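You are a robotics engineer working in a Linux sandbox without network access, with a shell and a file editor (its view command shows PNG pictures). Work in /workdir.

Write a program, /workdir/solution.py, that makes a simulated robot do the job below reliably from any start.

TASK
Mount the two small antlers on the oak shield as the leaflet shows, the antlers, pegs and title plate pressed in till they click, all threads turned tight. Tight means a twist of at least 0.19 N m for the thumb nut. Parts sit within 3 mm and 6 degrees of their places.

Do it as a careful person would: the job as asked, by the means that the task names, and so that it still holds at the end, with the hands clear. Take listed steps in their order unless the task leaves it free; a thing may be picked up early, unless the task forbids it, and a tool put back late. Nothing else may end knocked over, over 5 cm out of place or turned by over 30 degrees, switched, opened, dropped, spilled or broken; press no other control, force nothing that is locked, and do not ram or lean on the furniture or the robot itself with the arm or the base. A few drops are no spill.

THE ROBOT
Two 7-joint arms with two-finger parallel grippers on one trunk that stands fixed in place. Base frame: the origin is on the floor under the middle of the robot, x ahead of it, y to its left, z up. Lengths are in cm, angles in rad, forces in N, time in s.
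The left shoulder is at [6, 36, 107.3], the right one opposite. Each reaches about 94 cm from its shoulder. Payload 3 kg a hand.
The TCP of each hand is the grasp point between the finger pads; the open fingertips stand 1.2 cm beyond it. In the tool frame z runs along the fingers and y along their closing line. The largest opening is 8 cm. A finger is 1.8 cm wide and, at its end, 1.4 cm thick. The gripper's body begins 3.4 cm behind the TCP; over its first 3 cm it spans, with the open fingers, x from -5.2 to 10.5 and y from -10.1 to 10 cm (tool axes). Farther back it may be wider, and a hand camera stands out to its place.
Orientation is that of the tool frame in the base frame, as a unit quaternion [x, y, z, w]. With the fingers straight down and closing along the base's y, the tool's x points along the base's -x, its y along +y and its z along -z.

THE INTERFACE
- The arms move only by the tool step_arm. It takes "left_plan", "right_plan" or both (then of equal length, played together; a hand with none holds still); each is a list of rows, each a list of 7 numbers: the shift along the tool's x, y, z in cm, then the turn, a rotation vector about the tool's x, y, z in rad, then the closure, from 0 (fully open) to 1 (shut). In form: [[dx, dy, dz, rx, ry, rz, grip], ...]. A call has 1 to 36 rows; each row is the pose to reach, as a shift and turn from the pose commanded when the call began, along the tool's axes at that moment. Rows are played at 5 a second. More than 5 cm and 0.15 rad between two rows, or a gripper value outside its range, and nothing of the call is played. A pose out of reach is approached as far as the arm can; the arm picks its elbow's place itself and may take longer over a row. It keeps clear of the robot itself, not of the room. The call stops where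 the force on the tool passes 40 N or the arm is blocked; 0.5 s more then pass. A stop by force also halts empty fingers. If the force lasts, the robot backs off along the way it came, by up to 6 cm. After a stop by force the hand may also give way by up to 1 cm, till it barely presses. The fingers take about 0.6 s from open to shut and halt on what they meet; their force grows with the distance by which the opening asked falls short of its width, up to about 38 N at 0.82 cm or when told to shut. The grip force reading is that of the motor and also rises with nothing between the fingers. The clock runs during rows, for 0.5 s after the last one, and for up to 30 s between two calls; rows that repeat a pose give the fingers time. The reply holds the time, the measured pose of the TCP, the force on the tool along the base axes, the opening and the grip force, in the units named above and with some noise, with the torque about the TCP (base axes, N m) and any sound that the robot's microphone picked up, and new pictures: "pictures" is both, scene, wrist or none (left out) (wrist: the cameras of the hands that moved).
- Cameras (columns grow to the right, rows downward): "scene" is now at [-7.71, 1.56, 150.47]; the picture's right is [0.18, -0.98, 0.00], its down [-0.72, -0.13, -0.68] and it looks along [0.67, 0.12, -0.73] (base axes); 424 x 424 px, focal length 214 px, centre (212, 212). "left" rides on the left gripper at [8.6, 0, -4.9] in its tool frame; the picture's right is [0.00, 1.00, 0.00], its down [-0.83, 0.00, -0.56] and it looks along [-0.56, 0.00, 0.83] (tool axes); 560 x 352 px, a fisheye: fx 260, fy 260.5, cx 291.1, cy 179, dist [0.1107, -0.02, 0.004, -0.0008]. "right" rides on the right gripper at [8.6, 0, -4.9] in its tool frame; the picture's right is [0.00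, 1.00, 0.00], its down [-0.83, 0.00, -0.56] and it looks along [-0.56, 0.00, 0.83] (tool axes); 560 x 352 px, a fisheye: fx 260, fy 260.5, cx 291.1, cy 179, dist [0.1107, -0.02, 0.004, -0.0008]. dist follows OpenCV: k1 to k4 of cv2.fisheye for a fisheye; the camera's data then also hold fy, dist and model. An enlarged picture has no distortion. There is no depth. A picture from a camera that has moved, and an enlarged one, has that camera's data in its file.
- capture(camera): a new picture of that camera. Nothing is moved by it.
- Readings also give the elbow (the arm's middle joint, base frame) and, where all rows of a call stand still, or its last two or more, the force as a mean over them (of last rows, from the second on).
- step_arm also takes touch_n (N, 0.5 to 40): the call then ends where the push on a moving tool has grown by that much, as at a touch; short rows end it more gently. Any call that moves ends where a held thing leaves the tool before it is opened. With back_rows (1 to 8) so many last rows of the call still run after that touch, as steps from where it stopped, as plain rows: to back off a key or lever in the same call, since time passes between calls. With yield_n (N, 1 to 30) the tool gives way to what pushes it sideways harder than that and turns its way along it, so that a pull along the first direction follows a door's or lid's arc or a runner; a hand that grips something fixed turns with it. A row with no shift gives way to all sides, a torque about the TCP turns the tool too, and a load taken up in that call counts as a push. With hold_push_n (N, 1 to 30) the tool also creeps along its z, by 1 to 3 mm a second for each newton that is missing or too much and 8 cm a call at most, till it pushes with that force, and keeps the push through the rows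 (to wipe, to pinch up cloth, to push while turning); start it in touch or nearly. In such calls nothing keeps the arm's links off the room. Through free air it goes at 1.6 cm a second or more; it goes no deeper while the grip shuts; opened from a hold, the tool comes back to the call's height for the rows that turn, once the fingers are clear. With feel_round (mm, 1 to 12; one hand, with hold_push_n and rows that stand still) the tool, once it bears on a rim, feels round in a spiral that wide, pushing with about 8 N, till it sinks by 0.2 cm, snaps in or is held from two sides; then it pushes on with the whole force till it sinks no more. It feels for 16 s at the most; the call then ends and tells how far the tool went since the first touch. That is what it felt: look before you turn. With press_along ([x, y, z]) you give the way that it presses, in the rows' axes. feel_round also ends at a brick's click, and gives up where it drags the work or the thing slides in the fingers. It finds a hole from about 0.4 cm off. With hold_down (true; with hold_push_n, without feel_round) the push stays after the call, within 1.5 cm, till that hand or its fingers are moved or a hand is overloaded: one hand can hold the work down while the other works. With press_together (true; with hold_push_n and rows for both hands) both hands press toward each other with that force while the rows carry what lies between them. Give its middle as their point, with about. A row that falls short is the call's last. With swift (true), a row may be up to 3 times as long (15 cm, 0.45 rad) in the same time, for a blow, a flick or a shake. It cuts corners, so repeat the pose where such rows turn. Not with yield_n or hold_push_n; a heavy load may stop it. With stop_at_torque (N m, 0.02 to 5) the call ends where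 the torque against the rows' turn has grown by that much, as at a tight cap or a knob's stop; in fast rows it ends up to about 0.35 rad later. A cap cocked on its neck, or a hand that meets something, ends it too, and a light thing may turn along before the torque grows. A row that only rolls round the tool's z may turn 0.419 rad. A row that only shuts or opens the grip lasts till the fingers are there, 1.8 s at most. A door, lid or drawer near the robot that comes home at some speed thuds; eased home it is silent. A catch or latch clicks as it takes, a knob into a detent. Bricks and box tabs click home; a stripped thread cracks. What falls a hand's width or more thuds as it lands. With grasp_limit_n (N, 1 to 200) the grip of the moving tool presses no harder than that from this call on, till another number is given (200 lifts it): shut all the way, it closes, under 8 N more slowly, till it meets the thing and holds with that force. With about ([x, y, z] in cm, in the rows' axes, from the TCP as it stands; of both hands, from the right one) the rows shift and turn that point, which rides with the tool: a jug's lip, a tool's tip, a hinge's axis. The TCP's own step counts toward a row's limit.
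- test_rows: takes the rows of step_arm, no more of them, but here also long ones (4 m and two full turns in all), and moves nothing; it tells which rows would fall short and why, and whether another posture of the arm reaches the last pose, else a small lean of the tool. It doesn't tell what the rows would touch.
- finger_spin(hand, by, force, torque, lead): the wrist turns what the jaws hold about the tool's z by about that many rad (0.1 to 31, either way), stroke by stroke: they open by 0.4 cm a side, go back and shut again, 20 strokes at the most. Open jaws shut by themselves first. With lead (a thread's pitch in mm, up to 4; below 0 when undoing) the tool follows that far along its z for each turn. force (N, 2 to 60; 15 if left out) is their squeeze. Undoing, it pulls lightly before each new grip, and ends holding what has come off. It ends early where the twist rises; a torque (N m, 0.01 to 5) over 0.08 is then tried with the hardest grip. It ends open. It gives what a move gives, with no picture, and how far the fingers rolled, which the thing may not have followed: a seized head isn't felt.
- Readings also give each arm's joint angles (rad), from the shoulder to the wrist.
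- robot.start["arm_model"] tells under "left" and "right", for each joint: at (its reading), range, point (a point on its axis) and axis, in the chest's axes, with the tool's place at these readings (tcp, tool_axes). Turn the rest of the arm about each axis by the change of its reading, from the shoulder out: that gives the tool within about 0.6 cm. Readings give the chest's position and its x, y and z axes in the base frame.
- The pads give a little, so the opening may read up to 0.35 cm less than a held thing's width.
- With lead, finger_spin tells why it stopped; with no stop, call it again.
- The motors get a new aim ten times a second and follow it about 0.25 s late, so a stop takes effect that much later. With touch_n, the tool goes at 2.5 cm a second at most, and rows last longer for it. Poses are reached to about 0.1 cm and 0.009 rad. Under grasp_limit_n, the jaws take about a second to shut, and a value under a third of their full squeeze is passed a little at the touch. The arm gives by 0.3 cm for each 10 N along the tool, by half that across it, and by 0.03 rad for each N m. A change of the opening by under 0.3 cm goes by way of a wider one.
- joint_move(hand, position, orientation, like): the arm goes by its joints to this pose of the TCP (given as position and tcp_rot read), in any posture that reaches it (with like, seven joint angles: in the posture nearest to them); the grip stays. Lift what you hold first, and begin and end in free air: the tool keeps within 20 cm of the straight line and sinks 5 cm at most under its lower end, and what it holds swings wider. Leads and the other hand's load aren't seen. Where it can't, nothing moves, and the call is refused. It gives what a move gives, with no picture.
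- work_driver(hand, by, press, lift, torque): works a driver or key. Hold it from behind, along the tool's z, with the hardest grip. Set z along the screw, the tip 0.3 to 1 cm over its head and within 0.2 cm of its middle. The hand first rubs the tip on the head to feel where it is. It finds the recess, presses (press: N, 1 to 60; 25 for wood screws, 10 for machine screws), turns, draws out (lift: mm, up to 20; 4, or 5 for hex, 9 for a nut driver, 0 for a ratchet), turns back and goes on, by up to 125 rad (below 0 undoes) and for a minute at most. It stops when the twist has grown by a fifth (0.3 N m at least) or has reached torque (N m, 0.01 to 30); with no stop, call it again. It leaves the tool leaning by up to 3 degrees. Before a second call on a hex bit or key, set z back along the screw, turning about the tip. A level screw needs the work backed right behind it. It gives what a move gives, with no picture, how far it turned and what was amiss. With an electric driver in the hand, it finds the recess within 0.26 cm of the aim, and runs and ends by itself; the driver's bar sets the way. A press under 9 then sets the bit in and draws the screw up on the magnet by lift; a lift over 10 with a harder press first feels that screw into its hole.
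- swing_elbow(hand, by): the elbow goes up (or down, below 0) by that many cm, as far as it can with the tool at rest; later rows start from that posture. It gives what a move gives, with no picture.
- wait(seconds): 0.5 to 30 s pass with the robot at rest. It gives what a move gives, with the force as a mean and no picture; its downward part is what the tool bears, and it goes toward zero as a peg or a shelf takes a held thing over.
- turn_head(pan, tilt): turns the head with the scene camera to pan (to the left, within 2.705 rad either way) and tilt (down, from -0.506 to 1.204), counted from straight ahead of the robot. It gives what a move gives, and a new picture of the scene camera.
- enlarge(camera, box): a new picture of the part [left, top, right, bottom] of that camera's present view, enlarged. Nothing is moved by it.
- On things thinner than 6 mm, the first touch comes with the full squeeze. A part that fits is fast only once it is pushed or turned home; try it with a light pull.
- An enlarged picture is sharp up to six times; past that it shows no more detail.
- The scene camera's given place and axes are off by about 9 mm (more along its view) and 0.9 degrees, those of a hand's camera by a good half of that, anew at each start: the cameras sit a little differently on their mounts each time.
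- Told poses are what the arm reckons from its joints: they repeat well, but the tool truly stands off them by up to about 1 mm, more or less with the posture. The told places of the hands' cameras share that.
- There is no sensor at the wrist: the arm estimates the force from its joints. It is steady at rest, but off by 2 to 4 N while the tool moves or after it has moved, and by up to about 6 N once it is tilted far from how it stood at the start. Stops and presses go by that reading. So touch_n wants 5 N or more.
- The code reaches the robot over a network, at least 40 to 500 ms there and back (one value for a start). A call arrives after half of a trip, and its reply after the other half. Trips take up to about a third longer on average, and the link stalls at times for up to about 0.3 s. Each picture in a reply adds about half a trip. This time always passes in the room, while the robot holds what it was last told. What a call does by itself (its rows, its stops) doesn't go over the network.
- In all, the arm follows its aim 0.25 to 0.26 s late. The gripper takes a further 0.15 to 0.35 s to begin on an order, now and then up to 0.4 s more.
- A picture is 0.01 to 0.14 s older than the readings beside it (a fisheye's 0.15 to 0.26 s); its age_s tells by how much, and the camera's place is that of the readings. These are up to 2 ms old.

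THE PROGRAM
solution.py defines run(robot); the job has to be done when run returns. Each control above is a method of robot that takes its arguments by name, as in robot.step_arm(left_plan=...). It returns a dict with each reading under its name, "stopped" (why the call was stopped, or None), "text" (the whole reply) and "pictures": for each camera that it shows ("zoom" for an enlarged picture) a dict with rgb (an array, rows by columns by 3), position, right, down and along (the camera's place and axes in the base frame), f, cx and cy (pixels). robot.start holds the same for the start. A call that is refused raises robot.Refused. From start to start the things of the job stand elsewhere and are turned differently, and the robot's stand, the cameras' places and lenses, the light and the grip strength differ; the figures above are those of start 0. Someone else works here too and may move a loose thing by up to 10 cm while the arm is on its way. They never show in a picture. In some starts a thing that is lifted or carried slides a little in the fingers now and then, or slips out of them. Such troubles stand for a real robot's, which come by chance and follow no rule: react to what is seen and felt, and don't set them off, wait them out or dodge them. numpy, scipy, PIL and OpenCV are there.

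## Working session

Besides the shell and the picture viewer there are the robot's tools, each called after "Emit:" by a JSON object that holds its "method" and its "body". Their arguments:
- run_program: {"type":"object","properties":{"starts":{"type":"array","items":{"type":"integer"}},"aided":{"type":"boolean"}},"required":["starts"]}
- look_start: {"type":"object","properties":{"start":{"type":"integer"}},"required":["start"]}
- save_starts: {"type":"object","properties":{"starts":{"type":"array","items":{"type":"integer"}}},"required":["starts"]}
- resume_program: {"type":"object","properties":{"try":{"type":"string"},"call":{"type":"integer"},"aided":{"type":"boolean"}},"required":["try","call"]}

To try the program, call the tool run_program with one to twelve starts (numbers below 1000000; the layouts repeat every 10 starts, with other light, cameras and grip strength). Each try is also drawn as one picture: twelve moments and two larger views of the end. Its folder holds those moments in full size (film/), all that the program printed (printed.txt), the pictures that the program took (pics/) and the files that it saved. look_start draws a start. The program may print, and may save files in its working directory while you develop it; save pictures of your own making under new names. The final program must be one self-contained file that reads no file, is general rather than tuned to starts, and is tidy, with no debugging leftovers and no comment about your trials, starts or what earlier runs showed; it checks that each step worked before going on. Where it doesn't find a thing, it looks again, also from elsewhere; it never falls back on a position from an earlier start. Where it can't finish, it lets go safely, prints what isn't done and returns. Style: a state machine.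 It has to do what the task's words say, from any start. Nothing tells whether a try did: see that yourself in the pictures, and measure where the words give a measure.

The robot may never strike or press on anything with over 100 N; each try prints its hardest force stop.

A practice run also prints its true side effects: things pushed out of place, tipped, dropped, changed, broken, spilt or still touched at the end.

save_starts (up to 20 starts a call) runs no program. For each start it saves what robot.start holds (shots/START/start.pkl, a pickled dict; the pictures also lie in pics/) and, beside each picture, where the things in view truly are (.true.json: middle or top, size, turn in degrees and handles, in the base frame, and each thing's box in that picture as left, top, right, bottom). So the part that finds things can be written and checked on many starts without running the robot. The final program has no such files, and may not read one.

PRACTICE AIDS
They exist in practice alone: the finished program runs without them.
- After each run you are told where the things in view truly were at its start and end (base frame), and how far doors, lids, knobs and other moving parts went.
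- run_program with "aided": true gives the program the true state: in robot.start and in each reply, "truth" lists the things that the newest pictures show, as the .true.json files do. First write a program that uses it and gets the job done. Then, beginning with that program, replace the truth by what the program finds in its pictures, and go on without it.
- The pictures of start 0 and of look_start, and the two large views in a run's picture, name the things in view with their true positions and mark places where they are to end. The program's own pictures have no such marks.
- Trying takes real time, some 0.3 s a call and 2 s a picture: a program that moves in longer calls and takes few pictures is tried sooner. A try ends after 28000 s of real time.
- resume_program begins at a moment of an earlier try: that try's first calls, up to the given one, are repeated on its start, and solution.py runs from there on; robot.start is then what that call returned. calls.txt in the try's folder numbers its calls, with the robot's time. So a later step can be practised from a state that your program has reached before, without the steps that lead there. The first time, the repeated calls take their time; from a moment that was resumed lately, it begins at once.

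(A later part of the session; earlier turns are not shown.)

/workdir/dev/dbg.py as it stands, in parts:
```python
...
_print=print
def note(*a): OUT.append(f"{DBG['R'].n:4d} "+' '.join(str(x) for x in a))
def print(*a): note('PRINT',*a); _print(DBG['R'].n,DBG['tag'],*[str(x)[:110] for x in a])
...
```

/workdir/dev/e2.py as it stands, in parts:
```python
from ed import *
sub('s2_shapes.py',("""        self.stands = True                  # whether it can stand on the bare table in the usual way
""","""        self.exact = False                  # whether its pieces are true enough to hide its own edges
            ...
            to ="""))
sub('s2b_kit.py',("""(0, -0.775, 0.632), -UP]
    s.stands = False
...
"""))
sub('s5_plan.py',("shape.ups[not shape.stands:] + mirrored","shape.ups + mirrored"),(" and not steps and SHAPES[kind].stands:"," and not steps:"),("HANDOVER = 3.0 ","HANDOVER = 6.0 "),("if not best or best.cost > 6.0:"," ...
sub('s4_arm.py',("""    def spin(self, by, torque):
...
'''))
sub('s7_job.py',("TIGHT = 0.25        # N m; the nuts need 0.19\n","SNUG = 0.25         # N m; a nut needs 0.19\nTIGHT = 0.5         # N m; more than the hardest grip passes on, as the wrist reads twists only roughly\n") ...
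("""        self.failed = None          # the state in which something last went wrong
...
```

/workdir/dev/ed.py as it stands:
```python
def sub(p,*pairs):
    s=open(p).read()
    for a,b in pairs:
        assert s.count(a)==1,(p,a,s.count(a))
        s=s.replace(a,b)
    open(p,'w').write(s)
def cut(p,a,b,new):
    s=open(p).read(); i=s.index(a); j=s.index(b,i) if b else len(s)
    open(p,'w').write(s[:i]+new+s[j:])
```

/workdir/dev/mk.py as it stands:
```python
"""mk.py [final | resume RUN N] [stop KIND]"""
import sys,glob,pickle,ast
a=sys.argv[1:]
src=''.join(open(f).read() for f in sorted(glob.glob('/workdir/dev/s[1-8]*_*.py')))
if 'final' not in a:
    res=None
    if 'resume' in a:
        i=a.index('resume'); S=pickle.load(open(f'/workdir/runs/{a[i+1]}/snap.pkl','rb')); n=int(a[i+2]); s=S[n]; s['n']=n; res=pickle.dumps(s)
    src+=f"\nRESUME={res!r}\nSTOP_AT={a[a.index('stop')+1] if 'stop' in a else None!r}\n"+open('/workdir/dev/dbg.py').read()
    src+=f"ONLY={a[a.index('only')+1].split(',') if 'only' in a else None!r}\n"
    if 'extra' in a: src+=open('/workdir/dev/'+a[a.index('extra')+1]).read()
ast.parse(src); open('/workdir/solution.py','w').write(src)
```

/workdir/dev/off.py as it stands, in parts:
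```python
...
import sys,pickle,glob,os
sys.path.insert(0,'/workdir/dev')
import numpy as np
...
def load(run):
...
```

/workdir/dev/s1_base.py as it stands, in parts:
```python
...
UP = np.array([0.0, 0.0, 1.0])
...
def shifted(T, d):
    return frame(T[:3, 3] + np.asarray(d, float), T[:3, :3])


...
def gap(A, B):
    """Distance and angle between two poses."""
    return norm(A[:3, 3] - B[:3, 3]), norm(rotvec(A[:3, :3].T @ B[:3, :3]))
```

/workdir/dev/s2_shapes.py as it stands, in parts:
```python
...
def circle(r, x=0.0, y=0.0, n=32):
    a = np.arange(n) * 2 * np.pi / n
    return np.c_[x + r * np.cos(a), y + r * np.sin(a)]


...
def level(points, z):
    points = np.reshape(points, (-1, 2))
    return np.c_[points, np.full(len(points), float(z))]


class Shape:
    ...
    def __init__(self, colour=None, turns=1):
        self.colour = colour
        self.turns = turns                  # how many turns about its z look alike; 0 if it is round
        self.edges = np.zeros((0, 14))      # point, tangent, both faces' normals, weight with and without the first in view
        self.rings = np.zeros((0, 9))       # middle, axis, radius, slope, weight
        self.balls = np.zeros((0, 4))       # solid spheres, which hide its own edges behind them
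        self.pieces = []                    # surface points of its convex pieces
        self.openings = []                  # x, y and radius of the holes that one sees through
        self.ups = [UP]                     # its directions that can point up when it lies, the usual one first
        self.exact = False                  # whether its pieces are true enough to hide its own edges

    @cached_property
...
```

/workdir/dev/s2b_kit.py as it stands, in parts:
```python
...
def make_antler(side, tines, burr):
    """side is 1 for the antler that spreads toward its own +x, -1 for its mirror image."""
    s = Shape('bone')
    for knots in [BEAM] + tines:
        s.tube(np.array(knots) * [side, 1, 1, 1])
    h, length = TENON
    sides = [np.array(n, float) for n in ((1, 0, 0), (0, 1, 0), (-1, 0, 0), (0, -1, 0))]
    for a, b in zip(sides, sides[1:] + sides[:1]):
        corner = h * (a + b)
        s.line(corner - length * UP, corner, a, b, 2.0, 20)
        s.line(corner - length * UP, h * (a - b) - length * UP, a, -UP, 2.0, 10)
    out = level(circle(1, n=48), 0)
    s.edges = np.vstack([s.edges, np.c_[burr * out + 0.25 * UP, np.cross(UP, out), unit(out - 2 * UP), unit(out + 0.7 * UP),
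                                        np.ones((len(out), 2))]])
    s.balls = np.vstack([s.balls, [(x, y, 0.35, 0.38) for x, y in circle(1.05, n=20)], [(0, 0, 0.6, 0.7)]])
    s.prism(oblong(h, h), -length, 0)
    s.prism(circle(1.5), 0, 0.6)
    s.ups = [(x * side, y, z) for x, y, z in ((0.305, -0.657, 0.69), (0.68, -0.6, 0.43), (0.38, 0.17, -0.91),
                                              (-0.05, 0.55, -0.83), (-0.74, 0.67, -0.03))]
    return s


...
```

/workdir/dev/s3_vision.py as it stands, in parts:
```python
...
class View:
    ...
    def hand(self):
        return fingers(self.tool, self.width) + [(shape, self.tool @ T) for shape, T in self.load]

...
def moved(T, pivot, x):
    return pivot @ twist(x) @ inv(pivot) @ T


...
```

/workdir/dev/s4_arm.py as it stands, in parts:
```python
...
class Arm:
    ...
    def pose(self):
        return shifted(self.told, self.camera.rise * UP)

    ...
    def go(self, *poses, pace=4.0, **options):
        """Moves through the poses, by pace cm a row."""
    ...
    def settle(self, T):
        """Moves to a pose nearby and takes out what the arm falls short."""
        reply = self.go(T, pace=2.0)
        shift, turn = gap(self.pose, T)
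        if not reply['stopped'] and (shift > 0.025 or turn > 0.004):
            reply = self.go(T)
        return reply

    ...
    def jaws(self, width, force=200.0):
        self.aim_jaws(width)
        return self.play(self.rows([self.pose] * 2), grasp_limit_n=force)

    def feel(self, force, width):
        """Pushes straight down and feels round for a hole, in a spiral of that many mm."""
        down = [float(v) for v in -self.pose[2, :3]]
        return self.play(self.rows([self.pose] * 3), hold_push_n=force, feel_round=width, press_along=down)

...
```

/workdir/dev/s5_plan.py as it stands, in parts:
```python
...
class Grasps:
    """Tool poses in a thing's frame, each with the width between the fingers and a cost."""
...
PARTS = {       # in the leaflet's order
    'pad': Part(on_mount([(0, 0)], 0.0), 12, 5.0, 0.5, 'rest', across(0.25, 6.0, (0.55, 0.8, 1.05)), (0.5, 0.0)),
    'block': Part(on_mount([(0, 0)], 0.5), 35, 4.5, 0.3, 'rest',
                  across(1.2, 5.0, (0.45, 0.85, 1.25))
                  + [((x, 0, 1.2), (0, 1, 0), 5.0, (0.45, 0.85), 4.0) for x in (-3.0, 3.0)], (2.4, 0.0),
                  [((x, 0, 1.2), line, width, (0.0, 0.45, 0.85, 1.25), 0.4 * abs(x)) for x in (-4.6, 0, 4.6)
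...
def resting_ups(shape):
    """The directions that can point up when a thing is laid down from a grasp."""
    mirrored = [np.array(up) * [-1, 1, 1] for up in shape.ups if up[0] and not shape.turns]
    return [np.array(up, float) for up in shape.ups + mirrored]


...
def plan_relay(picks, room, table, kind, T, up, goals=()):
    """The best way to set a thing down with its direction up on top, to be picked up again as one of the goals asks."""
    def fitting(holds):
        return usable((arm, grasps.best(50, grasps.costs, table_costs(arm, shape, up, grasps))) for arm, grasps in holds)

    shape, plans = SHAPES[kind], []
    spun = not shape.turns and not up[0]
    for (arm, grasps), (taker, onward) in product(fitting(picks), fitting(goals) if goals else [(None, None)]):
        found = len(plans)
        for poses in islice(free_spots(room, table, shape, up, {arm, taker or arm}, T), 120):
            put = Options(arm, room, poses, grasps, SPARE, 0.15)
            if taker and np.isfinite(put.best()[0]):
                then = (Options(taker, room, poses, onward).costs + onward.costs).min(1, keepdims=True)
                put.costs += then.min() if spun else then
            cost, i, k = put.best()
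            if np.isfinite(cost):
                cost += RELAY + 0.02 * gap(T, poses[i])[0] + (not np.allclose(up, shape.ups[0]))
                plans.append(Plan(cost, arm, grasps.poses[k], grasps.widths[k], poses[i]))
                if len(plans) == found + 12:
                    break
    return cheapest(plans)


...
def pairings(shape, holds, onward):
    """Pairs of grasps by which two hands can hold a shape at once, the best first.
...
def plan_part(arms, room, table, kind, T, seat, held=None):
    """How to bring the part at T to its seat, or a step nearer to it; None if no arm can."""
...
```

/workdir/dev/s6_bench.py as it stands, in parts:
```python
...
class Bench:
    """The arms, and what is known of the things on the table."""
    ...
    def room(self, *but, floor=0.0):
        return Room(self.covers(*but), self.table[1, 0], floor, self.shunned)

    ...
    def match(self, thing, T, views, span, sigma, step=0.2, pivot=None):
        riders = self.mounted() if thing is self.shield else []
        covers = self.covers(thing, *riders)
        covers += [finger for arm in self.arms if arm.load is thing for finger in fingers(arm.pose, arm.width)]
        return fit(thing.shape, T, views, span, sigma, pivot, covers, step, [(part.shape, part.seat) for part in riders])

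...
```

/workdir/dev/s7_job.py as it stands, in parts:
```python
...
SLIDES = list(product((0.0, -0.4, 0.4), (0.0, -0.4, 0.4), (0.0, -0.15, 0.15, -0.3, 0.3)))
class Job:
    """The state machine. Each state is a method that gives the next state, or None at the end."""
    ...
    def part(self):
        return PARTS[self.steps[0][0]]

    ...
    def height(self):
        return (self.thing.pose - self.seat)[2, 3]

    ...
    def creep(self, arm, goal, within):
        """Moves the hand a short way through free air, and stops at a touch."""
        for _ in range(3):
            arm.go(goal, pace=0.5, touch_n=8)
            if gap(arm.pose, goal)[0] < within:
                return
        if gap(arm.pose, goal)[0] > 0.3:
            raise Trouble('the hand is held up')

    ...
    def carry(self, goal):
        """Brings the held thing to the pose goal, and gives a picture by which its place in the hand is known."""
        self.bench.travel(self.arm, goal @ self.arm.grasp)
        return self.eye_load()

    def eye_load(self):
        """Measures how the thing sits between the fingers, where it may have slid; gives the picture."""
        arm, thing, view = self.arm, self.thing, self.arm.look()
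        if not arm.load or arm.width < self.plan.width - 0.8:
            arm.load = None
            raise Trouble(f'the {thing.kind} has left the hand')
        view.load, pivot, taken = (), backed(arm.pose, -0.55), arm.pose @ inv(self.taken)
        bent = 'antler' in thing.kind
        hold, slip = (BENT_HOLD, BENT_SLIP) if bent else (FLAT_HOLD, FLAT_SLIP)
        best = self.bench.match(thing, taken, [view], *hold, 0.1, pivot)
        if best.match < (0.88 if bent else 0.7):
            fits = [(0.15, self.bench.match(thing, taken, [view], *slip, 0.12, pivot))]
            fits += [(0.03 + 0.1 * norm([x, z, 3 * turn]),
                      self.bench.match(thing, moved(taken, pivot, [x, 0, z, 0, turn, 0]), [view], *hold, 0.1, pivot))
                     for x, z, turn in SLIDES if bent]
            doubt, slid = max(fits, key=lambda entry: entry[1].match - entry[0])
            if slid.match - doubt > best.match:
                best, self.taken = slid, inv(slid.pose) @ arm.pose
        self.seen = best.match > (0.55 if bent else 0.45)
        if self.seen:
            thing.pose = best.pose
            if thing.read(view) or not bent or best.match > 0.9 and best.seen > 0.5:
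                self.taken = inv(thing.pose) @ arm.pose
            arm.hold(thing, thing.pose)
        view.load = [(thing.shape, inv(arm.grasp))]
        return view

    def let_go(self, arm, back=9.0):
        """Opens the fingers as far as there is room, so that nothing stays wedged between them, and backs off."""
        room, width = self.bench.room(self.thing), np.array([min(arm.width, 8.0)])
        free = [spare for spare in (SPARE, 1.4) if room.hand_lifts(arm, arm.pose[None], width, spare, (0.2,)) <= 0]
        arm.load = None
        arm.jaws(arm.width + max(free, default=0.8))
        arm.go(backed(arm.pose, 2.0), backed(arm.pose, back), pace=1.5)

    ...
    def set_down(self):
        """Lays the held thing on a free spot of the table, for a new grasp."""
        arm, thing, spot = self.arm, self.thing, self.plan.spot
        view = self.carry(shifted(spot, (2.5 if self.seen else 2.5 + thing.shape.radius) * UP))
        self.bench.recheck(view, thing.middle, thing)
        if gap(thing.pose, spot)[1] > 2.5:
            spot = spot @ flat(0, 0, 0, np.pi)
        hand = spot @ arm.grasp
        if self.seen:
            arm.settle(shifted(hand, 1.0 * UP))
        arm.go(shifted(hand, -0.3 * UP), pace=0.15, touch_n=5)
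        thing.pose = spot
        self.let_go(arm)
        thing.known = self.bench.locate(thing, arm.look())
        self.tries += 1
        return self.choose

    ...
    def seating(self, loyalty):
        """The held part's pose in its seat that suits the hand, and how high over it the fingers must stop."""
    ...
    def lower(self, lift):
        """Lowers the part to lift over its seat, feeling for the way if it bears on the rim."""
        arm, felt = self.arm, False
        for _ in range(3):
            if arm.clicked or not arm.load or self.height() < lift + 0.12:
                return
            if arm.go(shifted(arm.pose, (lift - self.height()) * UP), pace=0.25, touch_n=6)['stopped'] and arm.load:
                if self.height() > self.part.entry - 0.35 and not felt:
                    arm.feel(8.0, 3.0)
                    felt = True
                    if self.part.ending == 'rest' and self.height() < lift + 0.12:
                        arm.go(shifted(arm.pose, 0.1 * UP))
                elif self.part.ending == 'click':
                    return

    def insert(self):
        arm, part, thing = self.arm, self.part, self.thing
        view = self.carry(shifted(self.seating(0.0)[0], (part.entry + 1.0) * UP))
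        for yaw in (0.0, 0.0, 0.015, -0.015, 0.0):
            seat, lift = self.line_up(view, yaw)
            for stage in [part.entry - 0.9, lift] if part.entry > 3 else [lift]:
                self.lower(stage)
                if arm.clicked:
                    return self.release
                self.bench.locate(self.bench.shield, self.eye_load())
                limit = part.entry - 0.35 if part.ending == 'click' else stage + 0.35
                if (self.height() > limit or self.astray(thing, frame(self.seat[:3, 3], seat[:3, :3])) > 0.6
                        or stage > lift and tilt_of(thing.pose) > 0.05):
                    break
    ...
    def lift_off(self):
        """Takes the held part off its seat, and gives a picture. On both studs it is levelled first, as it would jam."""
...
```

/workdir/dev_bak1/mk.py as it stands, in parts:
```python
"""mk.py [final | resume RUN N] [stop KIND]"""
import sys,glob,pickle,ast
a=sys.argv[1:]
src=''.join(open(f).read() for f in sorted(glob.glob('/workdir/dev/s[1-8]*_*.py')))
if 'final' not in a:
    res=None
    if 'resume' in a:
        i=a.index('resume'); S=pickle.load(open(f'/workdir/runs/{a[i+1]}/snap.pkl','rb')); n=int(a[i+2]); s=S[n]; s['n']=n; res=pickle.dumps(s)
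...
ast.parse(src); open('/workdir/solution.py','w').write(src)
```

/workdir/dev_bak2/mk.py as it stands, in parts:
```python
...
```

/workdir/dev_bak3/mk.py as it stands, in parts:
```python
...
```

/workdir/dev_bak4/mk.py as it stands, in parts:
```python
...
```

```bash
cd /workdir/dev; cat > /tmp/e.py <<'E'
import sys; sys.path.insert(0,'/workdir/dev')
from ed import *
sub('s2_shapes.py',("the usual one first\n","the usual one first\n        self.wobbly = ()                    # the numbers of those from which it tips over easily\n"))
sub('s2b_kit.py',("""(-0.74, 0.67, -0.03))]
""","""(-0.74, 0.67, -0.03))]
    s.wobbly = (0, 3)
"""))
sub('s5_plan.py',("""    mirrored = [np.array(up) * [-1, 1, 1] for up in shape.ups if up[0] and not shape.turns]
    return [np.array(up, float) for up in shape.ups + mirrored]
""","""    ups = [np.array(up, float) for n, up in enumerate(shape.ups) if n not in shape.wobbly]
    return ups + [up * [-1, 1, 1] for up in ups if up[0] and not shape.turns]
"""),
("(not np.allclose(up, shape.ups[0]))","(not np.allclose(up, resting_ups(shape)[0]))"))
sub('s7_job.py',
("""        arm.load = None
        arm.jaws(arm.width + max(free, default=0.8))
""","""        arm.load = None
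        for spare in (0.5, max(free, default=0.8)):
            arm.jaws(width.item() + spare)
"""),
("""        \"\"\"Opens the fingers as far as there is room, so that nothing stays wedged between them, and backs off.\"\"\"
""","""        \"\"\"Opens the fingers a little, so that the thing settles, then as far as there is room; and backs off.\"\"\"
"""),
("""        arm.go(shifted(hand, -0.3 * UP), pace=0.15, touch_n=5)
        thing.pose = spot
""","""        for _ in range(3):
            if not arm.go(shifted(hand, -0.3 * UP), pace=0.12, touch_n=5)['stopped'] or arm.pose[2, 3] < hand[2, 3] - 0.1:
                break
        thing.pose = spot
"""),
("""                     for x, z, turn in SLIDES if bent]
""","""                     for x, z, turn in SLIDES if bent]
            if max(one.match for _, one in fits) < 0.7:
                fits += [(0.15, self.bench.match(thing, moved(taken, pivot, [0, 0, 0, 0, turn, 0]), [view], *slip, 0.12, pivot))
                         for turn in (-1.4, -0.7, 0.7, 1.4)]
"""),
("""                if self.height() > self.part.entry - 0.35 and not felt:
                    arm.feel(8.0, 3.0)
                    felt = True
                    if self.part.ending == 'rest' and self.height() < lift + 0.12:
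                        arm.go(shifted(arm.pose, 0.1 * UP))
                elif self.part.ending == 'click':
                    return
""","""                if self.height() > self.part.entry - 0.35 and not felt:
                    felt = True
                    self.grope(lift)
                elif self.part.ending == 'click':
                    return

    def grope(self, lift):
        \"\"\"Feels for the way in. An antler would turn in the fingers if it slid over the rim, so it tries spot by spot.\"\"\"
        arm, entry = self.arm, self.part.entry
        if 'antler' not in self.thing.kind:
            arm.feel(8.0, 3.0)
            if self.part.ending == 'rest' and self.height() < lift + 0.12:
                arm.go(shifted(arm.pose, 0.1 * UP))
            return
        over = shifted(arm.pose, 0.35 * UP)
        for step in level([(0, 0), *circle(0.14, n=6), *circle(0.27, n=10)], 0):
            arm.go(shifted(arm.pose, (over - arm.pose)[2, 3] * UP), shifted(over, step))
            arm.go(shifted(over, step - 0.95 * UP), pace=0.12, touch_n=6)
            if arm.clicked or not arm.load or self.height() < entry - 0.35:
                return
"""))
E
python3 /tmp/e.py; grep -n "def level\b" -A4 s*.py; grep -n "def circle" -A4 s2_shapes.py
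cat > t40.py <<'E'
from off import *
import time
class R:
    def __init__(s): s.start=pickle.load(open('/workdir/shots/0/start.pkl','rb'))
seen=set()
for d in sorted(glob.glob('/workdir/runs/0[23]*/snap.pkl'))[::-1]:
    lay=int(d.split('start')[1].split('/')[0])%10
    S=pickle.load(open(d,'rb'))
    for left,kind in ((2,'forked antler'),(1,'three-point antler')):
        ns=[n for n in S if S[n]['steps']==left]
        if not ns or (lay,kind) in seen: continue
        s=S[min(ns)]
        if sum(t[3] is not None for t in s['things'])<13: continue
        seen.add((lay,kind)); b=Bench(R()); b.table=s['table']
        for th,(k,p,kn,se,le) in zip(b.things,s['things']): th.pose,th.known,th.seat,th.legible=p,kn,se,le
        th=[t for t in b.things if t.kind==kind][0]; T=th.pose
        seat=b.shield.pose@PARTS[kind].seats[0]; out=[]; held=None; t=time.time()
        for step in range(6):
            p=plan_part(b.arms,b.room(th),b.table,kind,T,seat,held); held=None
            if not p: out.append('NONE <<<<'); break
            out.append(f"{p.arm.side[0]}{'H' if p.then else 'S' if p.spot is None else 'R'}{p.cost:.1f}"+('' if p.spot is None or p.then else str(p.spot[2,:3].round(1))))
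            if p.spot is None: break
            T=p.spot
            if p.then:
                _,_,sec=next(pairings(th.shape,Grasps([p.grasp],[p.width],[0]),p.then[1])); held=(p.then[0],Grasps([sec[0]],[sec[1]],[0]))
        print(lay,d[14:25],kind[:4],th.pose[:3,3].round(0),'%.0fs'%(time.time()-t),*out,flush=True)
E
python3 t40.py | sort
```

```text
s2_shapes.py:40:def level(points, z):
s2_shapes.py-41-    points = np.reshape(points, (-1, 2))
s2_shapes.py-42-    return np.c_[points, np.full(len(points), float(z))]
s2_shapes.py-43-
s2_shapes.py-44-
4:def circle(r, x=0.0, y=0.0, n=32):
5-    a = np.arange(n) * 2 * np.pi / n
6-    return np.c_[x + r * np.cos(a), y + r * np.sin(a)]
7-
8-
0 032_start50 fork [87. 60. 76.] 1s lS1.9
1 027_start31 fork [87. 50. 76.] 1s lS1.7
1 027_start31 thre [ 83. -22.  76.] 2s rR7.1[ 0.7 -0.6  0.4] lS3.8
2 032_start52 fork [87. 60. 76.] 1s lS1.9
2 032_start52 thre [ 83. -12.  76.] 3s rR8.2[ 0.7 -0.6  0.4] lS4.0
4 027_start34 fork [87. 54. 76.] 1s lS1.7
4 027_start34 thre [ 83. -17.  76.] 2s rR7.5[ 0.7 -0.6  0.4] lS4.0
5 031_start35 fork [87. 50. 76.] 1s lS1.7
5 031_start35 thre [ 83. -22.  76.] 1s rS5.6
6 031_start36 fork [87. 55. 76.] 1s lS1.7
6 031_start36 thre [ 83. -17.  76.] 1s rS6.7
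7 031_start37 fork [87. 50. 76.] 1s lS1.7
7 031_start37 thre [ 83. -22.  76.] 1s rS2.7
8 031_start38 fork [87. 49. 76.] 1s lS1.7
8 031_start38 thre [ 83. -22.  76.] 1s rS5.6
9 031_start39 fork [87. 54. 76.] 1s lS1.7
9 031_start39 thre [ 83. -17.  76.] 2s rR7.9[ 0.7 -0.6  0.4] lS4.0
```

```bash
cd /workdir; cat > dev/x9.py <<'E'
# first attempt with the antler off (debug only)
_lu=Job.line_up; DONE=set()
def line_up(self,view,yaw):
    r=_lu(self,view,yaw)
    if self.thing.kind not in DONE and 'antler' in self.thing.kind:
        DONE.add(self.thing.kind); rng=np.random.default_rng(int(abs(self.thing.pose[0,3])*1000)); a=rng.uniform(0,6.28); d=0.22*np.array([np.cos(a),np.sin(a),0])
        note('INJ',d); self.arm.settle(shifted(self.arm.pose,d))
    return r
Job.line_up=line_up
E
python3 dev/mk.py only pad,blo,for,thr extra x9.py
```

```text
(no output)
```

Emit:
{"method": "run_program", "body": {"starts": [61,62,65,68], "aided": true}}

```text
start 61: the program ran to its end; ended at 1185 s after 507 calls; force stops 0; side effects: none; picture: runs/036_start61/film.png
truly, at the start (base frame, cm): oak shield middle [81.3, 17.2, 77.5], turned -87.0 degrees; backing pad middle [61.1, 41.3, 75.8], turned -87.0 degrees; walnut block middle [78.4, 42.3, 75.7], turned -86.0 degrees; leather cover middle [70.0, 41.7, 75.8], turned -87.0 degrees; thick washer middle [63.1, -2.5, 76.5], turned 180.0 degrees; thick washer middle [63.1, -8.3, 76.5], turned 180.0 degrees; brass collar middle [63.1, -15.0, 76.6], turned 180.0 degrees; brass collar middle [63.1, -21.8, 76.6], turned 180.0 degrees; thumb nut middle [64.0, 24.1, 74.8], turned 166.0 degrees; thumb nut middle [82.3, -2.3, 74.8], turned 9.0 degrees; forked antler middle [91.3, 43.3, 74.9], turned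 -172.0 degrees; three-point antler middle [87.3, -15.3, 74.8], turned -8.0 degrees; title plate middle [74.4, -21.2, 75.0], turned 26.0 degrees; hanging peg middle [58.1, 1.2, 76.9], turned -157.0 degrees; hanging peg middle [69.6, -27.2, 76.9], turned -122.0 degrees; hanging peg middle [74.4, -1.8, 76.9], turned 162.0 degrees
truly, at the end (base frame, cm): oak shield middle [75.7, 19.3, 77.5], turned -107.0 degrees; backing pad middle [80.9, 17.6, 76.2], turned 73.0 degrees; walnut block middle [80.9, 17.6, 78.2], turned -107.0 degrees; leather cover middle [70.1, 41.7, 75.8], turned -87.0 degrees; thick washer middle [63.1, -2.5, 76.5], turned 180.0 degrees; thick washer middle [63.1, -8.3, 76.5], turned 180.0 degrees; brass collar middle [63.1, -15.0, 76.6], turned 180.0 degrees; brass collar middle [63.1, -21.8, 76.6], turned 180.0 degrees; thumb nut middle [58.0, 25.2, 74.8], turned 167.0 degrees; thumb nut middle [82.3, -2.3, 74.8], turned 9.0 degrees; forked antler middle [88.4, 21.5, 83.3], turned -104.0 degrees; three-point antler middle [85.3, 10.5, 83.3], turned -107.0 degrees; title plate middle [74.4, -21.2, 75.0], turned 26.0 degrees; hanging peg middle [60.4, 10.2, 76.9], turned -158.0 degrees; hanging peg middle [69.6, -27.2, 76.9], turned -122.0 degrees; hanging peg middle [74.4, -1.8, 76.9], turned 162.0 degrees
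160 forked.insert insert: as it is held, the forked antler does not go to its place
161 forked.go_on go_on: as it is held, the forked antler gets no nearer to its place
283 forked.insert insert: as it is held, the forked antler does not go to its place
383 three-.insert insert: as it is held, the three-point antler does not go to its place
506 end.finish all parts are mounted
real 1729 pics 117

start 62: the program ran to its end; ended at 1287 s after 525 calls; force stops 0; side effects: none; picture: runs/036_start62/film.png
truly, at the start (base frame, cm): oak shield middle [71.6, 24.2, 77.5], turned -85.0 degrees; backing pad middle [62.4, 57.1, 75.8], turned -94.0 degrees; walnut block middle [79.4, 61.0, 75.7], turned 90.0 degrees; leather cover middle [71.4, 56.5, 75.8], turned -94.0 degrees; thick washer middle [62.7, 5.5, 76.5], turned -179.0 degrees; thick washer middle [62.7, -0.3, 76.5], turned -179.0 degrees; brass collar middle [62.8, -7.0, 76.6], turned -179.0 degrees; brass collar middle [62.9, -13.8, 76.6], turned -179.0 degrees; thumb nut middle [54.8, 28.0, 74.8], turned -35.0 degrees; thumb nut middle [56.3, 6.2, 74.8], turned -26.0 degrees; forked antler middle [91.3, 53.3, 74.9], turned -172.0 degrees; three-point antler middle [87.3, -5.3, 74.8], turned -8.0 degrees; title plate middle [74.0, -12.3, 74.8], turned 111.0 degrees; hanging peg middle [56.3, -2.8, 76.9], turned -50.0 degrees; hanging peg middle [90.2, 9.7, 76.9], turned 150.0 degrees; hanging peg middle [74.7, 3.2, 76.9], turned 133.0 degrees
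truly, at the end (base frame, cm): oak shield middle [71.6, 24.2, 77.5], turned -85.0 degrees; backing pad middle [77.1, 24.6, 76.2], turned -85.0 degrees; walnut block middle [77.1, 24.6, 78.2], turned -85.0 degrees; leather cover middle [71.4, 56.5, 75.8], turned -94.0 degrees; thick washer middle [62.7, 5.5, 76.5], turned -179.0 degrees; thick washer middle [62.7, -0.3, 76.5], turned -179.0 degrees; brass collar middle [62.8, -7.0, 76.6], turned -179.0 degrees; brass collar middle [62.9, -13.8, 76.6], turned -179.0 degrees; thumb nut middle [54.8, 28.0, 74.8], turned -35.0 degrees; thumb nut middle [56.3, 6.2, 74.8], turned -26.0 degrees; forked antler middle [82.8, 30.8, 83.3], turned -84.0 degrees; three-point antler middle [83.8, 19.5, 83.3], turned -87.0 degrees; title plate middle [74.0, -12.3, 74.8], turned 111.0 degrees; hanging peg middle [56.3, -2.8, 76.9], turned -50.0 degrees; hanging peg middle [90.2, 9.7, 76.9], turned 150.0 degrees; hanging peg middle [74.7, 3.2, 76.9], turned 133.0 degrees
82 block.insert insert: stopped in row 7 (left hand): the held thing left the tool; the commanded pose is now the measured one
219 forked.insert insert: as it is held, the forked antler does not go to its place
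285 three-.set_down set_down: stopped in row 12 (right hand): the held thing left the tool; the commanded pose is now the measured
327 three-.hand_over hand_over: the fingers did not close on the three-point antler as they should
346 three-.go_on go_on: as it is held, the three-point antler gets no nearer to its place
470 three-.push_home push_home: the three-point antler does not click
475 three-.insert insert: as it is held, the three-point antler does not go to its place
524 end.finish all parts are mounted
real 1863 pics 128

start 65: the program ran to its end; ended at 708 s after 804 calls; force stops 0; side effects: none; picture: runs/036_start65/film.png
truly, at the start (base frame, cm): oak shield middle [74.5, 17.2, 77.5], turned -90.0 degrees; backing pad middle [61.1, 41.2, 75.8], turned -89.0 degrees; walnut block middle [79.3, 44.6, 75.7], turned -92.0 degrees; leather cover middle [70.1, 41.3, 75.8], turned -89.0 degrees; thick washer middle [61.5, -1.2, 76.5], turned -176.0 degrees; thick washer middle [61.9, -7.0, 76.5], turned -176.0 degrees; brass collar middle [62.4, -13.7, 76.6], turned -176.0 degrees; brass collar middle [62.9, -20.5, 76.6], turned -176.0 degrees; thumb nut middle [55.2, -23.7, 74.8], turned 144.0 degrees; thumb nut middle [74.8, -10.2, 74.8], turned 87.0 degrees; forked antler middle [91.3, 43.3, 74.9], turned -172.0 degrees; three-point antler middle [87.3, -15.3, 74.8], turned -8.0 degrees; title plate middle [64.3, -27.1, 74.8], turned 175.0 degrees; hanging peg middle [57.2, 22.2, 76.9], turned -20.0 degrees; hanging peg middle [78.1, 0.3, 76.9], turned 86.0 degrees; hanging peg middle [82.5, -0.9, 76.9], turned -85.0 degrees
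truly, at the end (base frame, cm): oak shield middle [74.5, 17.2, 77.5], turned -90.0 degrees; backing pad middle [80.0, 17.1, 76.2], turned -90.0 degrees; walnut block middle [80.0, 17.1, 78.2], turned -90.0 degrees; leather cover middle [70.1, 41.3, 75.8], turned -89.0 degrees; thick washer middle [61.5, -1.2, 76.5], turned -176.0 degrees; thick washer middle [61.9, -7.0, 76.5], turned -176.0 degrees; brass collar middle [62.4, -13.7, 76.6], turned -176.0 degrees; brass collar middle [62.9, -20.5, 76.6], turned -176.0 degrees; thumb nut middle [55.2, -23.7, 74.8], turned 144.0 degrees; thumb nut middle [74.8, -10.2, 74.8], turned 87.0 degrees; forked antler middle [83.5, -3.6, 77.0], turned 129.0 degrees; three-point antler middle [87.3, -15.3, 74.8], turned -8.0 degrees; title plate middle [64.3, -27.1, 74.8], turned 175.0 degrees; hanging peg middle [57.2, 22.2, 76.9], turned -20.0 degrees; hanging peg middle [78.1, 0.3, 76.9], turned 86.0 degrees; hanging peg middle [82.5, -0.9, 76.9], turned -85.0 degrees
126 forked.insert insert: as it is held, the forked antler does not go to its place
127 forked.go_on go_on: as it is held, the forked antler gets no nearer to its place
163 forked.hand_over hand_over: the forked antler has left the hand
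299 forked.hand_over hand_over: the hands cannot meet to pass the forked antler
392 forked.hand_over hand_over: the hands cannot meet to pass the forked antler
503 forked.hand_over hand_over: the hands cannot meet to pass the forked antler
596 forked.hand_over hand_over: the hands cannot meet to pass the forked antler
706 forked.hand_over hand_over: the hands cannot meet to pass the forked antler
799 forked.hand_over hand_over: the hands cannot meet to pass the forked antler
799 forked.finish not mounted: forked antler, three-point antler
real 1789 pics 87

start 68: the program ran to its end; ended at 565 s after 245 calls; force stops 0; side effects: none; picture: runs/036_start68/film.png
truly, at the start (base frame, cm): oak shield middle [77.3, 18.0, 77.5], turned -94.0 degrees; backing pad middle [58.4, 46.9, 75.8], turned -91.0 degrees; walnut block middle [77.0, 42.3, 75.7], turned -86.0 degrees; leather cover middle [67.4, 46.7, 75.8], turned -91.0 degrees; thick washer middle [63.1, -2.5, 76.5], turned -180.0 degrees; thick washer middle [63.1, -8.3, 76.5], turned -180.0 degrees; brass collar middle [63.1, -15.0, 76.6], turned -180.0 degrees; brass collar middle [63.1, -21.8, 76.6], turned -180.0 degrees; thumb nut middle [57.3, -9.1, 74.8], turned 109.0 degrees; thumb nut middle [74.8, -25.0, 74.8], turned -145.0 degrees; forked antler middle [91.3, 43.3, 74.9], turned -172.0 degrees; three-point antler middle [87.3, -15.3, 74.8], turned -8.0 degrees; title plate middle [75.0, -7.3, 74.8], turned 98.0 degrees; hanging peg middle [58.3, 3.8, 76.9], turned 95.0 degrees; hanging peg middle [56.7, -25.3, 76.9], turned -63.0 degrees; hanging peg middle [85.3, 0.3, 76.9], turned -96.0 degrees
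truly, at the end (base frame, cm): oak shield middle [77.2, 18.0, 77.5], turned -94.0 degrees; backing pad middle [82.7, 17.6, 76.2], turned -93.0 degrees; walnut block middle [82.8, 17.7, 78.2], turned -94.0 degrees; leather cover middle [67.4, 46.7, 75.8], turned -91.0 degrees; thick washer middle [63.1, -2.5, 76.5], turned -180.0 degrees; thick washer middle [63.1, -8.3, 76.5], turned -180.0 degrees; brass collar middle [63.1, -15.0, 76.6], turned -180.0 degrees; brass collar middle [63.1, -21.8, 76.6], turned -180.0 degrees; thumb nut middle [57.3, -9.1, 74.8], turned 109.0 degrees; thumb nut middle [74.8, -25.0, 74.8], turned -145.0 degrees; forked antler middle [89.3, 22.8, 83.3], turned -93.0 degrees; three-point antler middle [88.6, 11.7, 83.3], turned -95.0 degrees; title plate middle [75.0, -7.3, 74.8], turned 98.0 degrees; hanging peg middle [58.3, 3.8, 76.9], turned 95.0 degrees; hanging peg middle [56.7, -25.3, 76.9], turned -63.0 degrees; hanging peg middle [85.3, 0.3, 76.9], turned -96.0 degrees
179 three-.insert insert: the three-point antler is not in the hand as it was
242 end.finish all parts are mounted
real 890 pics 71
```

```bash
cd /workdir/runs; cat > /workdir/dev/tr.sh <<'E'
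#!/bin/sh
# tr.sh RUN a b : compact trace
awk -v a=$2 -v b=$3 '$1>=a && $1<=b' /workdir/runs/$1/trace.txt | grep -v multi | awk '/ fit /{k=$1 $3; match($0,/ m[01]\.[0-9]+/); m=substr($0,RSTART+2,4); if(k==pk){if(m>pm){pl=$0;pm=m}} else {if(pl!="")print pl; pl=$0;pm=m;pk=k}; next} {if(pl!="")print pl; pl=""; pk=""; print} END{if(pl!="")print pl}' | sed -e 's/stopped in row \([0-9]*\) ([a-z]* hand): /r\1 /; s/the [a-z]* tool went since the first touch://; s/Tz [-0-9.]*//; s/three-point antler/3pt/; s/forked antler/fork/; s/stops so far[^|]*//; s/  */ /g; s/tries //; s/ t None//' | cut -c1-${4:-140}
E
chmod +x ../dev/tr.sh; for s in 61 62 65 68; do echo "-- $s"; awk '/INJ/{n=14} n>0{print; n--}' 036_start$s/trace.txt | grep -E "INJ|touch_n|fit (for|thr)|==" | sed -e 's/stopped in row \([0-9]*\) ([a-z]* hand): /r\1 /; s/Tz [-0-9.]*//; s/  */ /g' | cut -c1-110 | head -22; done
```

```text
-- 61
 133 INJ [-0.02 -0.22 0. ]
 136 l {'touch_n': 6} [82.18 20.17 84.36] w 2.41 F [1.1 0.1 1. ] r5 TOUCH
 138 l {'touch_n': 6} [82.16 20.17 84.34] w 2.41 F [0.2 0.2 0.9] r7 TOUCH
 140 l {'touch_n': 6} [82.39 20.2 84.31] w 2.41 F [-0.4 0. 1.4] r8 TOUCH
 142 l {'touch_n': 6} [82.21 20.27 84.32] w 2.41 F [0.6 0.5 1. ] r8 TOUCH
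 144 l {'touch_n': 6} [82.13 20.25 84.3 ] w 2.41 F [0.8 1.3 0.4] r8 TOUCH
 146 l {'touch_n': 6} [82.07 20.13 84.29] w 2.41 F [0.2 0.2 1. ] r8 TOUCH
 148 l {'touch_n': 6} [82.16 20.04 84.27] w 2.41 F [0.1 0.5 1.2] r8 TOUCH
 150 l {'touch_n': 6} [82.42 20.05 84.21] w 2.38 F [-0.7 -1.2 -0.3] r10 TOUCH
 152 l {'touch_n': 6} [82.51 20.17 84.15] w 2.38 F [0.7 0. 4.1] 
 154 l {'touch_n': 6} [82.51 20.27 84.01] w 2.38 F [ 2.4 -0.2 3.3] 
 156 l {'touch_n': 6} [82.29 20.44 83.76] w 2.38 F [-0.3 0.2 -0.7] 
 157 l {'touch_n': 6} [82.33 20.43 82.92] w 2.38 F [-1.2 0.3 0.6] r6 TOUCH
 158 fit forked antler m0.39 s0.19 d [ 0.03 -0.1 0.06] [ 1.8 -0. -0.9] 
 428 INJ [0.21 0.06 0. ]
 431 l {'touch_n': 6} [80.84 14.87 85.02] w 2.35 F [-1.1 1. 1.8] r5 TOUCH
 433 l {'touch_n': 6} [80.82 14.91 85.03] w 2.35 F [-0.9 1.1 2.3] r7 TOUCH
 435 l {'touch_n': 6} [81. 14.82 85.02] w 2.35 F [-0.3 0.8 0.5] r8 TOUCH
 437 l {'touch_n': 6} [80.85 15.01 85.01] w 2.35 F [-0.1 0.7 1. ] r7 TOUCH
 439 l {'touch_n': 6} [80.73 15.04 85.04] w 2.35 F [-0.4 0.8 0.9] r7 TOUCH
 441 l {'touch_n': 6} [80.77 14.89 85.03] w 2.35 F [-0.3 0.8 2.1] r7 TOUCH
 443 l {'touch_n': 6} [80.75 14.71 84.4 ] w 2.35 F [-0.6 0. 0.3] 
-- 62
 143 INJ [-0.22 -0.03 0. ]
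 146 l {'touch_n': 6} [77.18 27.55 84.99] w 2.19 F [-0.2 0.6 0.7] r5 TOUCH
 148 l {'touch_n': 6} [77.17 27.55 84.96] w 2.18 F [-0.2 1. 0.2] r7 TOUCH
 150 l {'touch_n': 6} [77.39 27.51 84.94] w 2.18 F [-0.7 0.8 -0.9] r8 TOUCH
 152 l {'touch_n': 6} [77.24 27.68 84.95] w 2.18 F [-0.4 0.3 0.5] r8 TOUCH
 154 l {'touch_n': 6} [77.07 27.71 84.95] w 2.18 F [-1.6 0.8 -0.5] r7 TOUCH
 156 l {'touch_n': 6} [77.11 27.55 84.95] w 2.18 F [-1. -0.6 -1. ] r8 TOUCH
 158 l {'touch_n': 6} [77.07 27.4 84.95] w 2.18 F [-0.9 0. -0.5] r8 TOUCH
 160 l {'touch_n': 6} [77.32 27.46 84.92] w 2.18 F [-1.4 0.9 -1.4] r9 TOUCH
 162 l {'touch_n': 6} [77.51 27.57 84.88] w 2.18 F [-0.5 1.3 -1.3] r9 TOUCH
 164 l {'touch_n': 6} [77.45 27.71 84.88] w 2.18 F [-0.3 0.2 -1.1] r9 TOUCH
 166 l {'touch_n': 6} [77.33 27.82 84.85] w 2.18 F [-0.2 -0.6 -1.3] r10 TOUCH
 168 l {'touch_n': 6} [77.17 27.88 84.85] w 2.16 F [-0.3 -0.9 -0.8] r10 TOUCH
 170 l {'touch_n': 6} [76.99 27.68 84.83] w 2.16 F [-0.4 -0.5 0.8] r9 TOUCH
 443 INJ [-0.02 0.22 0. ]
 445 l {'touch_n': 6} [78.2 21.74 84.84] w 2.35 F [ 0.6 1.7 -1.5] r7 TOUCH
 447 l {'touch_n': 6} [78.22 21.78 84.82] w 2.35 F [ 0.4 0.7 -1.7] r8 TOUCH
 449 l {'touch_n': 6} [78.38 21.71 84.78] w 2.35 F [ 1.5 1. -2.1] r8 TOUCH
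 451 l {'touch_n': 6} [78.23 21.87 84.83] w 2.35 F [ 0.1 1.5 -0.7] r8 TOUCH
 453 l {'touch_n': 6} [78.14 21.82 84.82] w 2.35 F [ 0.6 0.4 -0.8] r8 TOUCH
 455 l {'touch_n': 6} [78.1 21.78 84.82] w 2.35 F [ 0.9 0.5 -1.4] r7 TOUCH
 457 l {'touch_n': 6} [78.15 21.58 84.86] w 2.35 F [ 0. 0.1 -1.3] r8 TOUCH
-- 65
 103 INJ [-0.22 -0.01 0. ]
 106 l {'touch_n': 6} [80.19 19.85 84.27] w 2.41 F [-0.8 -1.3 1. ] r5 TOUCH
 108 l {'touch_n': 6} [80.26 19.91 84.27] w 2.41 F [-0.7 1.7 0.6] r8 TOUCH
 110 l {'touch_n': 6} [80.37 19.89 84.25] w 2.41 F [-0.8 -0.5 0.8] r7 TOUCH
 112 l {'touch_n': 6} [80.22 19.98 84.26] w 2.39 F [-0.3 -0.5 2. ] r7 TOUCH
 114 l {'touch_n': 6} [80.14 19.95 84.26] w 2.39 F [-1.9 -1. 1.1] r6 TOUCH
 116 l {'touch_n': 6} [80.04 19.86 84.24] w 2.38 F [0.1 1.9 0.7] r8 TOUCH
 118 l {'touch_n': 6} [80.11 19.76 84.24] w 2.38 F [-0.6 0.1 0.9] r7 TOUCH
 120 l {'touch_n': 6} [80.35 19.73 84.15] w 2.37 F [-0.8 -0.3 1.9] r8 TOUCH
 122 l {'touch_n': 6} [80.5 19.82 83.69] w 2.31 F [-2.1 -1.7 1.4] 
 123 l {'touch_n': 6} [80.45 19.83 82.79] w 2.31 F [-0.4 0.6 1.2] r7 TOUCH
 124 fit forked antler m0.35 s0.18 d [ 0. -0.04 0.09] [ 1.1 -0.4 -0.3] 
 124 fit forked antler m0.55 s0.81 d [ 0.52 -1.26 -3.55] [-13.1 29.8 -11.7] 
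 124 fit forked antler m0.35 s0.18 d [ 0. -0.04 0.09] [ 1.1 -0.4 -0.3] 
-- 68
 125 INJ [ 0.14 -0.17 0. ]
 128 l {'touch_n': 6} [83.33 20.08 84.42] w 2.36 F [2.8 2.1 0.4] r5 TOUCH
 130 l {'touch_n': 6} [83.28 20.09 84.4 ] w 2.36 F [3.1 2.4 1.7] r8 TOUCH
 132 l {'touch_n': 6} [83.49 20.07 84.41] w 2.36 F [2.7 2.2 2. ] r7 TOUCH
 134 l {'touch_n': 6} [83.43 20.25 83.78] w 2.36 F [2.2 3.8 1.6] 
 135 l {'touch_n': 6} [83.44 20.25 83.09] w 2.36 F [2.6 1. 0.1] r6 TOUCH
 136 fit forked antler m0.88 s0.26 d [ 0.05 0.06 -0.3 ] [-0.6 2.7 0.4] 
 136 fit forked antler m0.84 s0.27 d [ 0.06 0.11 -0.42] [0.1 3.8 1.1] 
 136 fit forked antler m0.88 s0.26 d [ 0.05 0.06 -0.3 ] [-0.6 2.7 0.4] 
 136 fit forked antler m0.61 s0.21 d [ 0.09 0.04 -0.09] [-0.8 1.5 -0.1] 
 136 fit forked antler m0.85 s0.29 d [-0.1 0.08 0.39] [ 1.1 -3.9 1.1] 
 136 fit forked antler m0.32 s0.11 d [-0. 0.03 -0. ] [-0.3 -0. 0.1] 
 136 fit forked antler m0.40 s0.64 d [-0.03 0.03 -0.06] [-1.4 0.1 0.5] 
 136 fit forked antler m0.76 s0.26 d [-0.16 0.02 0.2 ] [ 0.4 -2.9 0.7] 
 219 INJ [-0.03 0.22 0. ]
 221 l {'touch_n': 6} [83.1 14.28 85.3 ] w 2.26 F [ 0.5 1.6 -0.3] r6 TOUCH
 223 l {'touch_n': 6} [83.1 14.22 85.31] w 2.26 F [ 0.2 1.2 -0.3] r8 TOUCH
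 225 l {'touch_n': 6} [83.26 14.29 85.29] w 2.26 F [-0.1 1.9 -0.5] r7 TOUCH
 227 l {'touch_n': 6} [83.12 14.39 85.31] w 2.26 F [0.4 1.9 0.3] r8 TOUCH
 229 l {'touch_n': 6} [83.05 14.44 85.29] w 2.26 F [0.6 1.3 0.1] r7 TOUCH
 231 l {'touch_n': 6} [83. 14.21 85.33] w 2.26 F [ 0.2 1. -1.2] r8 TOUCH
 233 l {'touch_n': 6} [83.05 14.18 85.33] w 2.26 F [ 0.5 -0.1 -0.4] r8 TOUCH
```

```bash
cd /workdir; cat > dev/x10.py <<'E'
TR=[(3,0),(3,2),(3,4),(5,1),(5,3),(5,5),(2,0.5),(2,2.5),(4,4.5),(4,1.5),(8,3.5),(8,0)]
def insert(self):
    arm,part,thing=self.arm,self.part,self.thing
    view=self.carry(shifted(self.seating(0.0)[0],(part.entry+1.0)*UP))
    for F,a in TR:
        seat,lift=self.line_up(view,0); d=0.2*np.array([np.cos(a),np.sin(a),0]); arm.settle(shifted(arm.pose,d)); g0=arm.grasp
        r=arm.go(shifted(arm.pose,-1.0*UP),pace=0.15,touch_n=5); h0=self.height(); t=r['time']
        r=arm.feel(float(F),3.0); h1=self.height(); view=self.eye_load()
        _print(F,a,'h',round(h0,2),round(h1,2),round(self.height(),2),'pivot',round(np.degrees(gap(g0,arm.grasp)[1]),1),'t',round(r['time']-t),arm.clicked,re.findall(r'touch: (\[.*?\])',r['text']),r['stopped'] and r['stopped'][30:70])
        if arm.clicked: break
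        view=self.lift_off()
    raise SystemError
Job.insert=insert
E
grep "== forked.choose" runs/036_start65/trace.txt | head -1; python3 dev/mk.py resume 036_start65 $(grep "== forked.choose" runs/036_start65/trace.txt | head -1 | awk '{print $1}') only pad,blo,for,thr extra x10.py
```

```text
  89 == forked.choose tries 0 t None
```

Emit:
{"method": "resume_program", "body": {"try": "036_start65", "call": 89, "aided": true}}

```text
start 65: the program ran to its end; ended at 222 s after 18 calls; force stops 0; side effects: mount fork is still touched; picture: runs/037_start65/film.png
truly, at the start (base frame, cm): oak shield middle [74.5, 17.2, 77.5], turned -90.0 degrees; backing pad middle [61.1, 41.2, 75.8], turned -89.0 degrees; walnut block middle [79.3, 44.6, 75.7], turned -92.0 degrees; leather cover middle [70.1, 41.3, 75.8], turned -89.0 degrees; thick washer middle [61.5, -1.2, 76.5], turned -176.0 degrees; thick washer middle [61.9, -7.0, 76.5], turned -176.0 degrees; brass collar middle [62.4, -13.7, 76.6], turned -176.0 degrees; brass collar middle [62.9, -20.5, 76.6], turned -176.0 degrees; thumb nut middle [55.2, -23.7, 74.8], turned 144.0 degrees; thumb nut middle [74.8, -10.2, 74.8], turned 87.0 degrees; forked antler middle [91.3, 43.3, 74.9], turned -172.0 degrees; three-point antler middle [87.3, -15.3, 74.8], turned -8.0 degrees; title plate middle [64.3, -27.1, 74.8], turned 175.0 degrees; hanging peg middle [57.2, 22.2, 76.9], turned -20.0 degrees; hanging peg middle [78.1, 0.3, 76.9], turned 86.0 degrees; hanging peg middle [82.5, -0.9, 76.9], turned -85.0 degrees
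truly, at the end (base frame, cm): oak shield middle [74.5, 17.2, 77.5], turned -90.0 degrees; backing pad middle [80.0, 17.1, 76.3], turned -90.0 degrees; walnut block middle [80.1, 17.3, 78.3], turned -91.0 degrees; leather cover middle [70.1, 41.3, 75.8], turned -89.0 degrees; thick washer middle [61.5, -1.2, 76.5], turned -176.0 degrees; thick washer middle [61.9, -7.0, 76.5], turned -176.0 degrees; brass collar middle [62.4, -13.7, 76.6], turned -176.0 degrees; brass collar middle [62.9, -20.5, 76.6], turned -176.0 degrees; thumb nut middle [55.2, -23.7, 74.8], turned 144.0 degrees; forked antler middle [86.2, 22.9, 83.3], turned -88.0 degrees; three-point antler middle [87.3, -15.3, 74.8], turned -8.0 degrees; title plate middle [64.3, -27.1, 74.8], turned 175.0 degrees; hanging peg middle [57.2, 22.2, 76.9], turned -20.0 degrees; hanging peg middle [78.1, 0.3, 76.9], turned 86.0 degrees; hanging peg middle [82.5, -0.9, 76.9], turned -85.0 degrees; ribbed rest middle [65.6, 41.2, 74.8], turned -89.0 degrees
3 0 h 1.64 -0.11 -0.13 pivot 1.6 t 6 True ['[0.02, 0.12, -0.54]'] it sank and bears again, or is held from
Traceback (most recent call last):
  File "solution.py", line 2555, in run
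    j.run()
    ~~~~~^^
  File "solution.py", line 1936, in run
    state = state()
  File "solution.py", line 2571, in insert
    raise SystemError
SystemError

real 52 pics 5
```

```bash
cd /workdir; sed -i 's/^TR=.*/TR=[(2,0),(2,3),(3,1.5),(3,4.5),(5,0),(5,3),(8,1.5),(8,4.5)]/; s/d=0.2\*/d=0.5*/; s/arm.feel(float(F),3.0)/arm.feel(float(F),2.0)/' dev/x10.py; python3 dev/mk.py resume 036_start65 89 only pad,blo,for,thr extra x10.py
```

```text
(no output)
```

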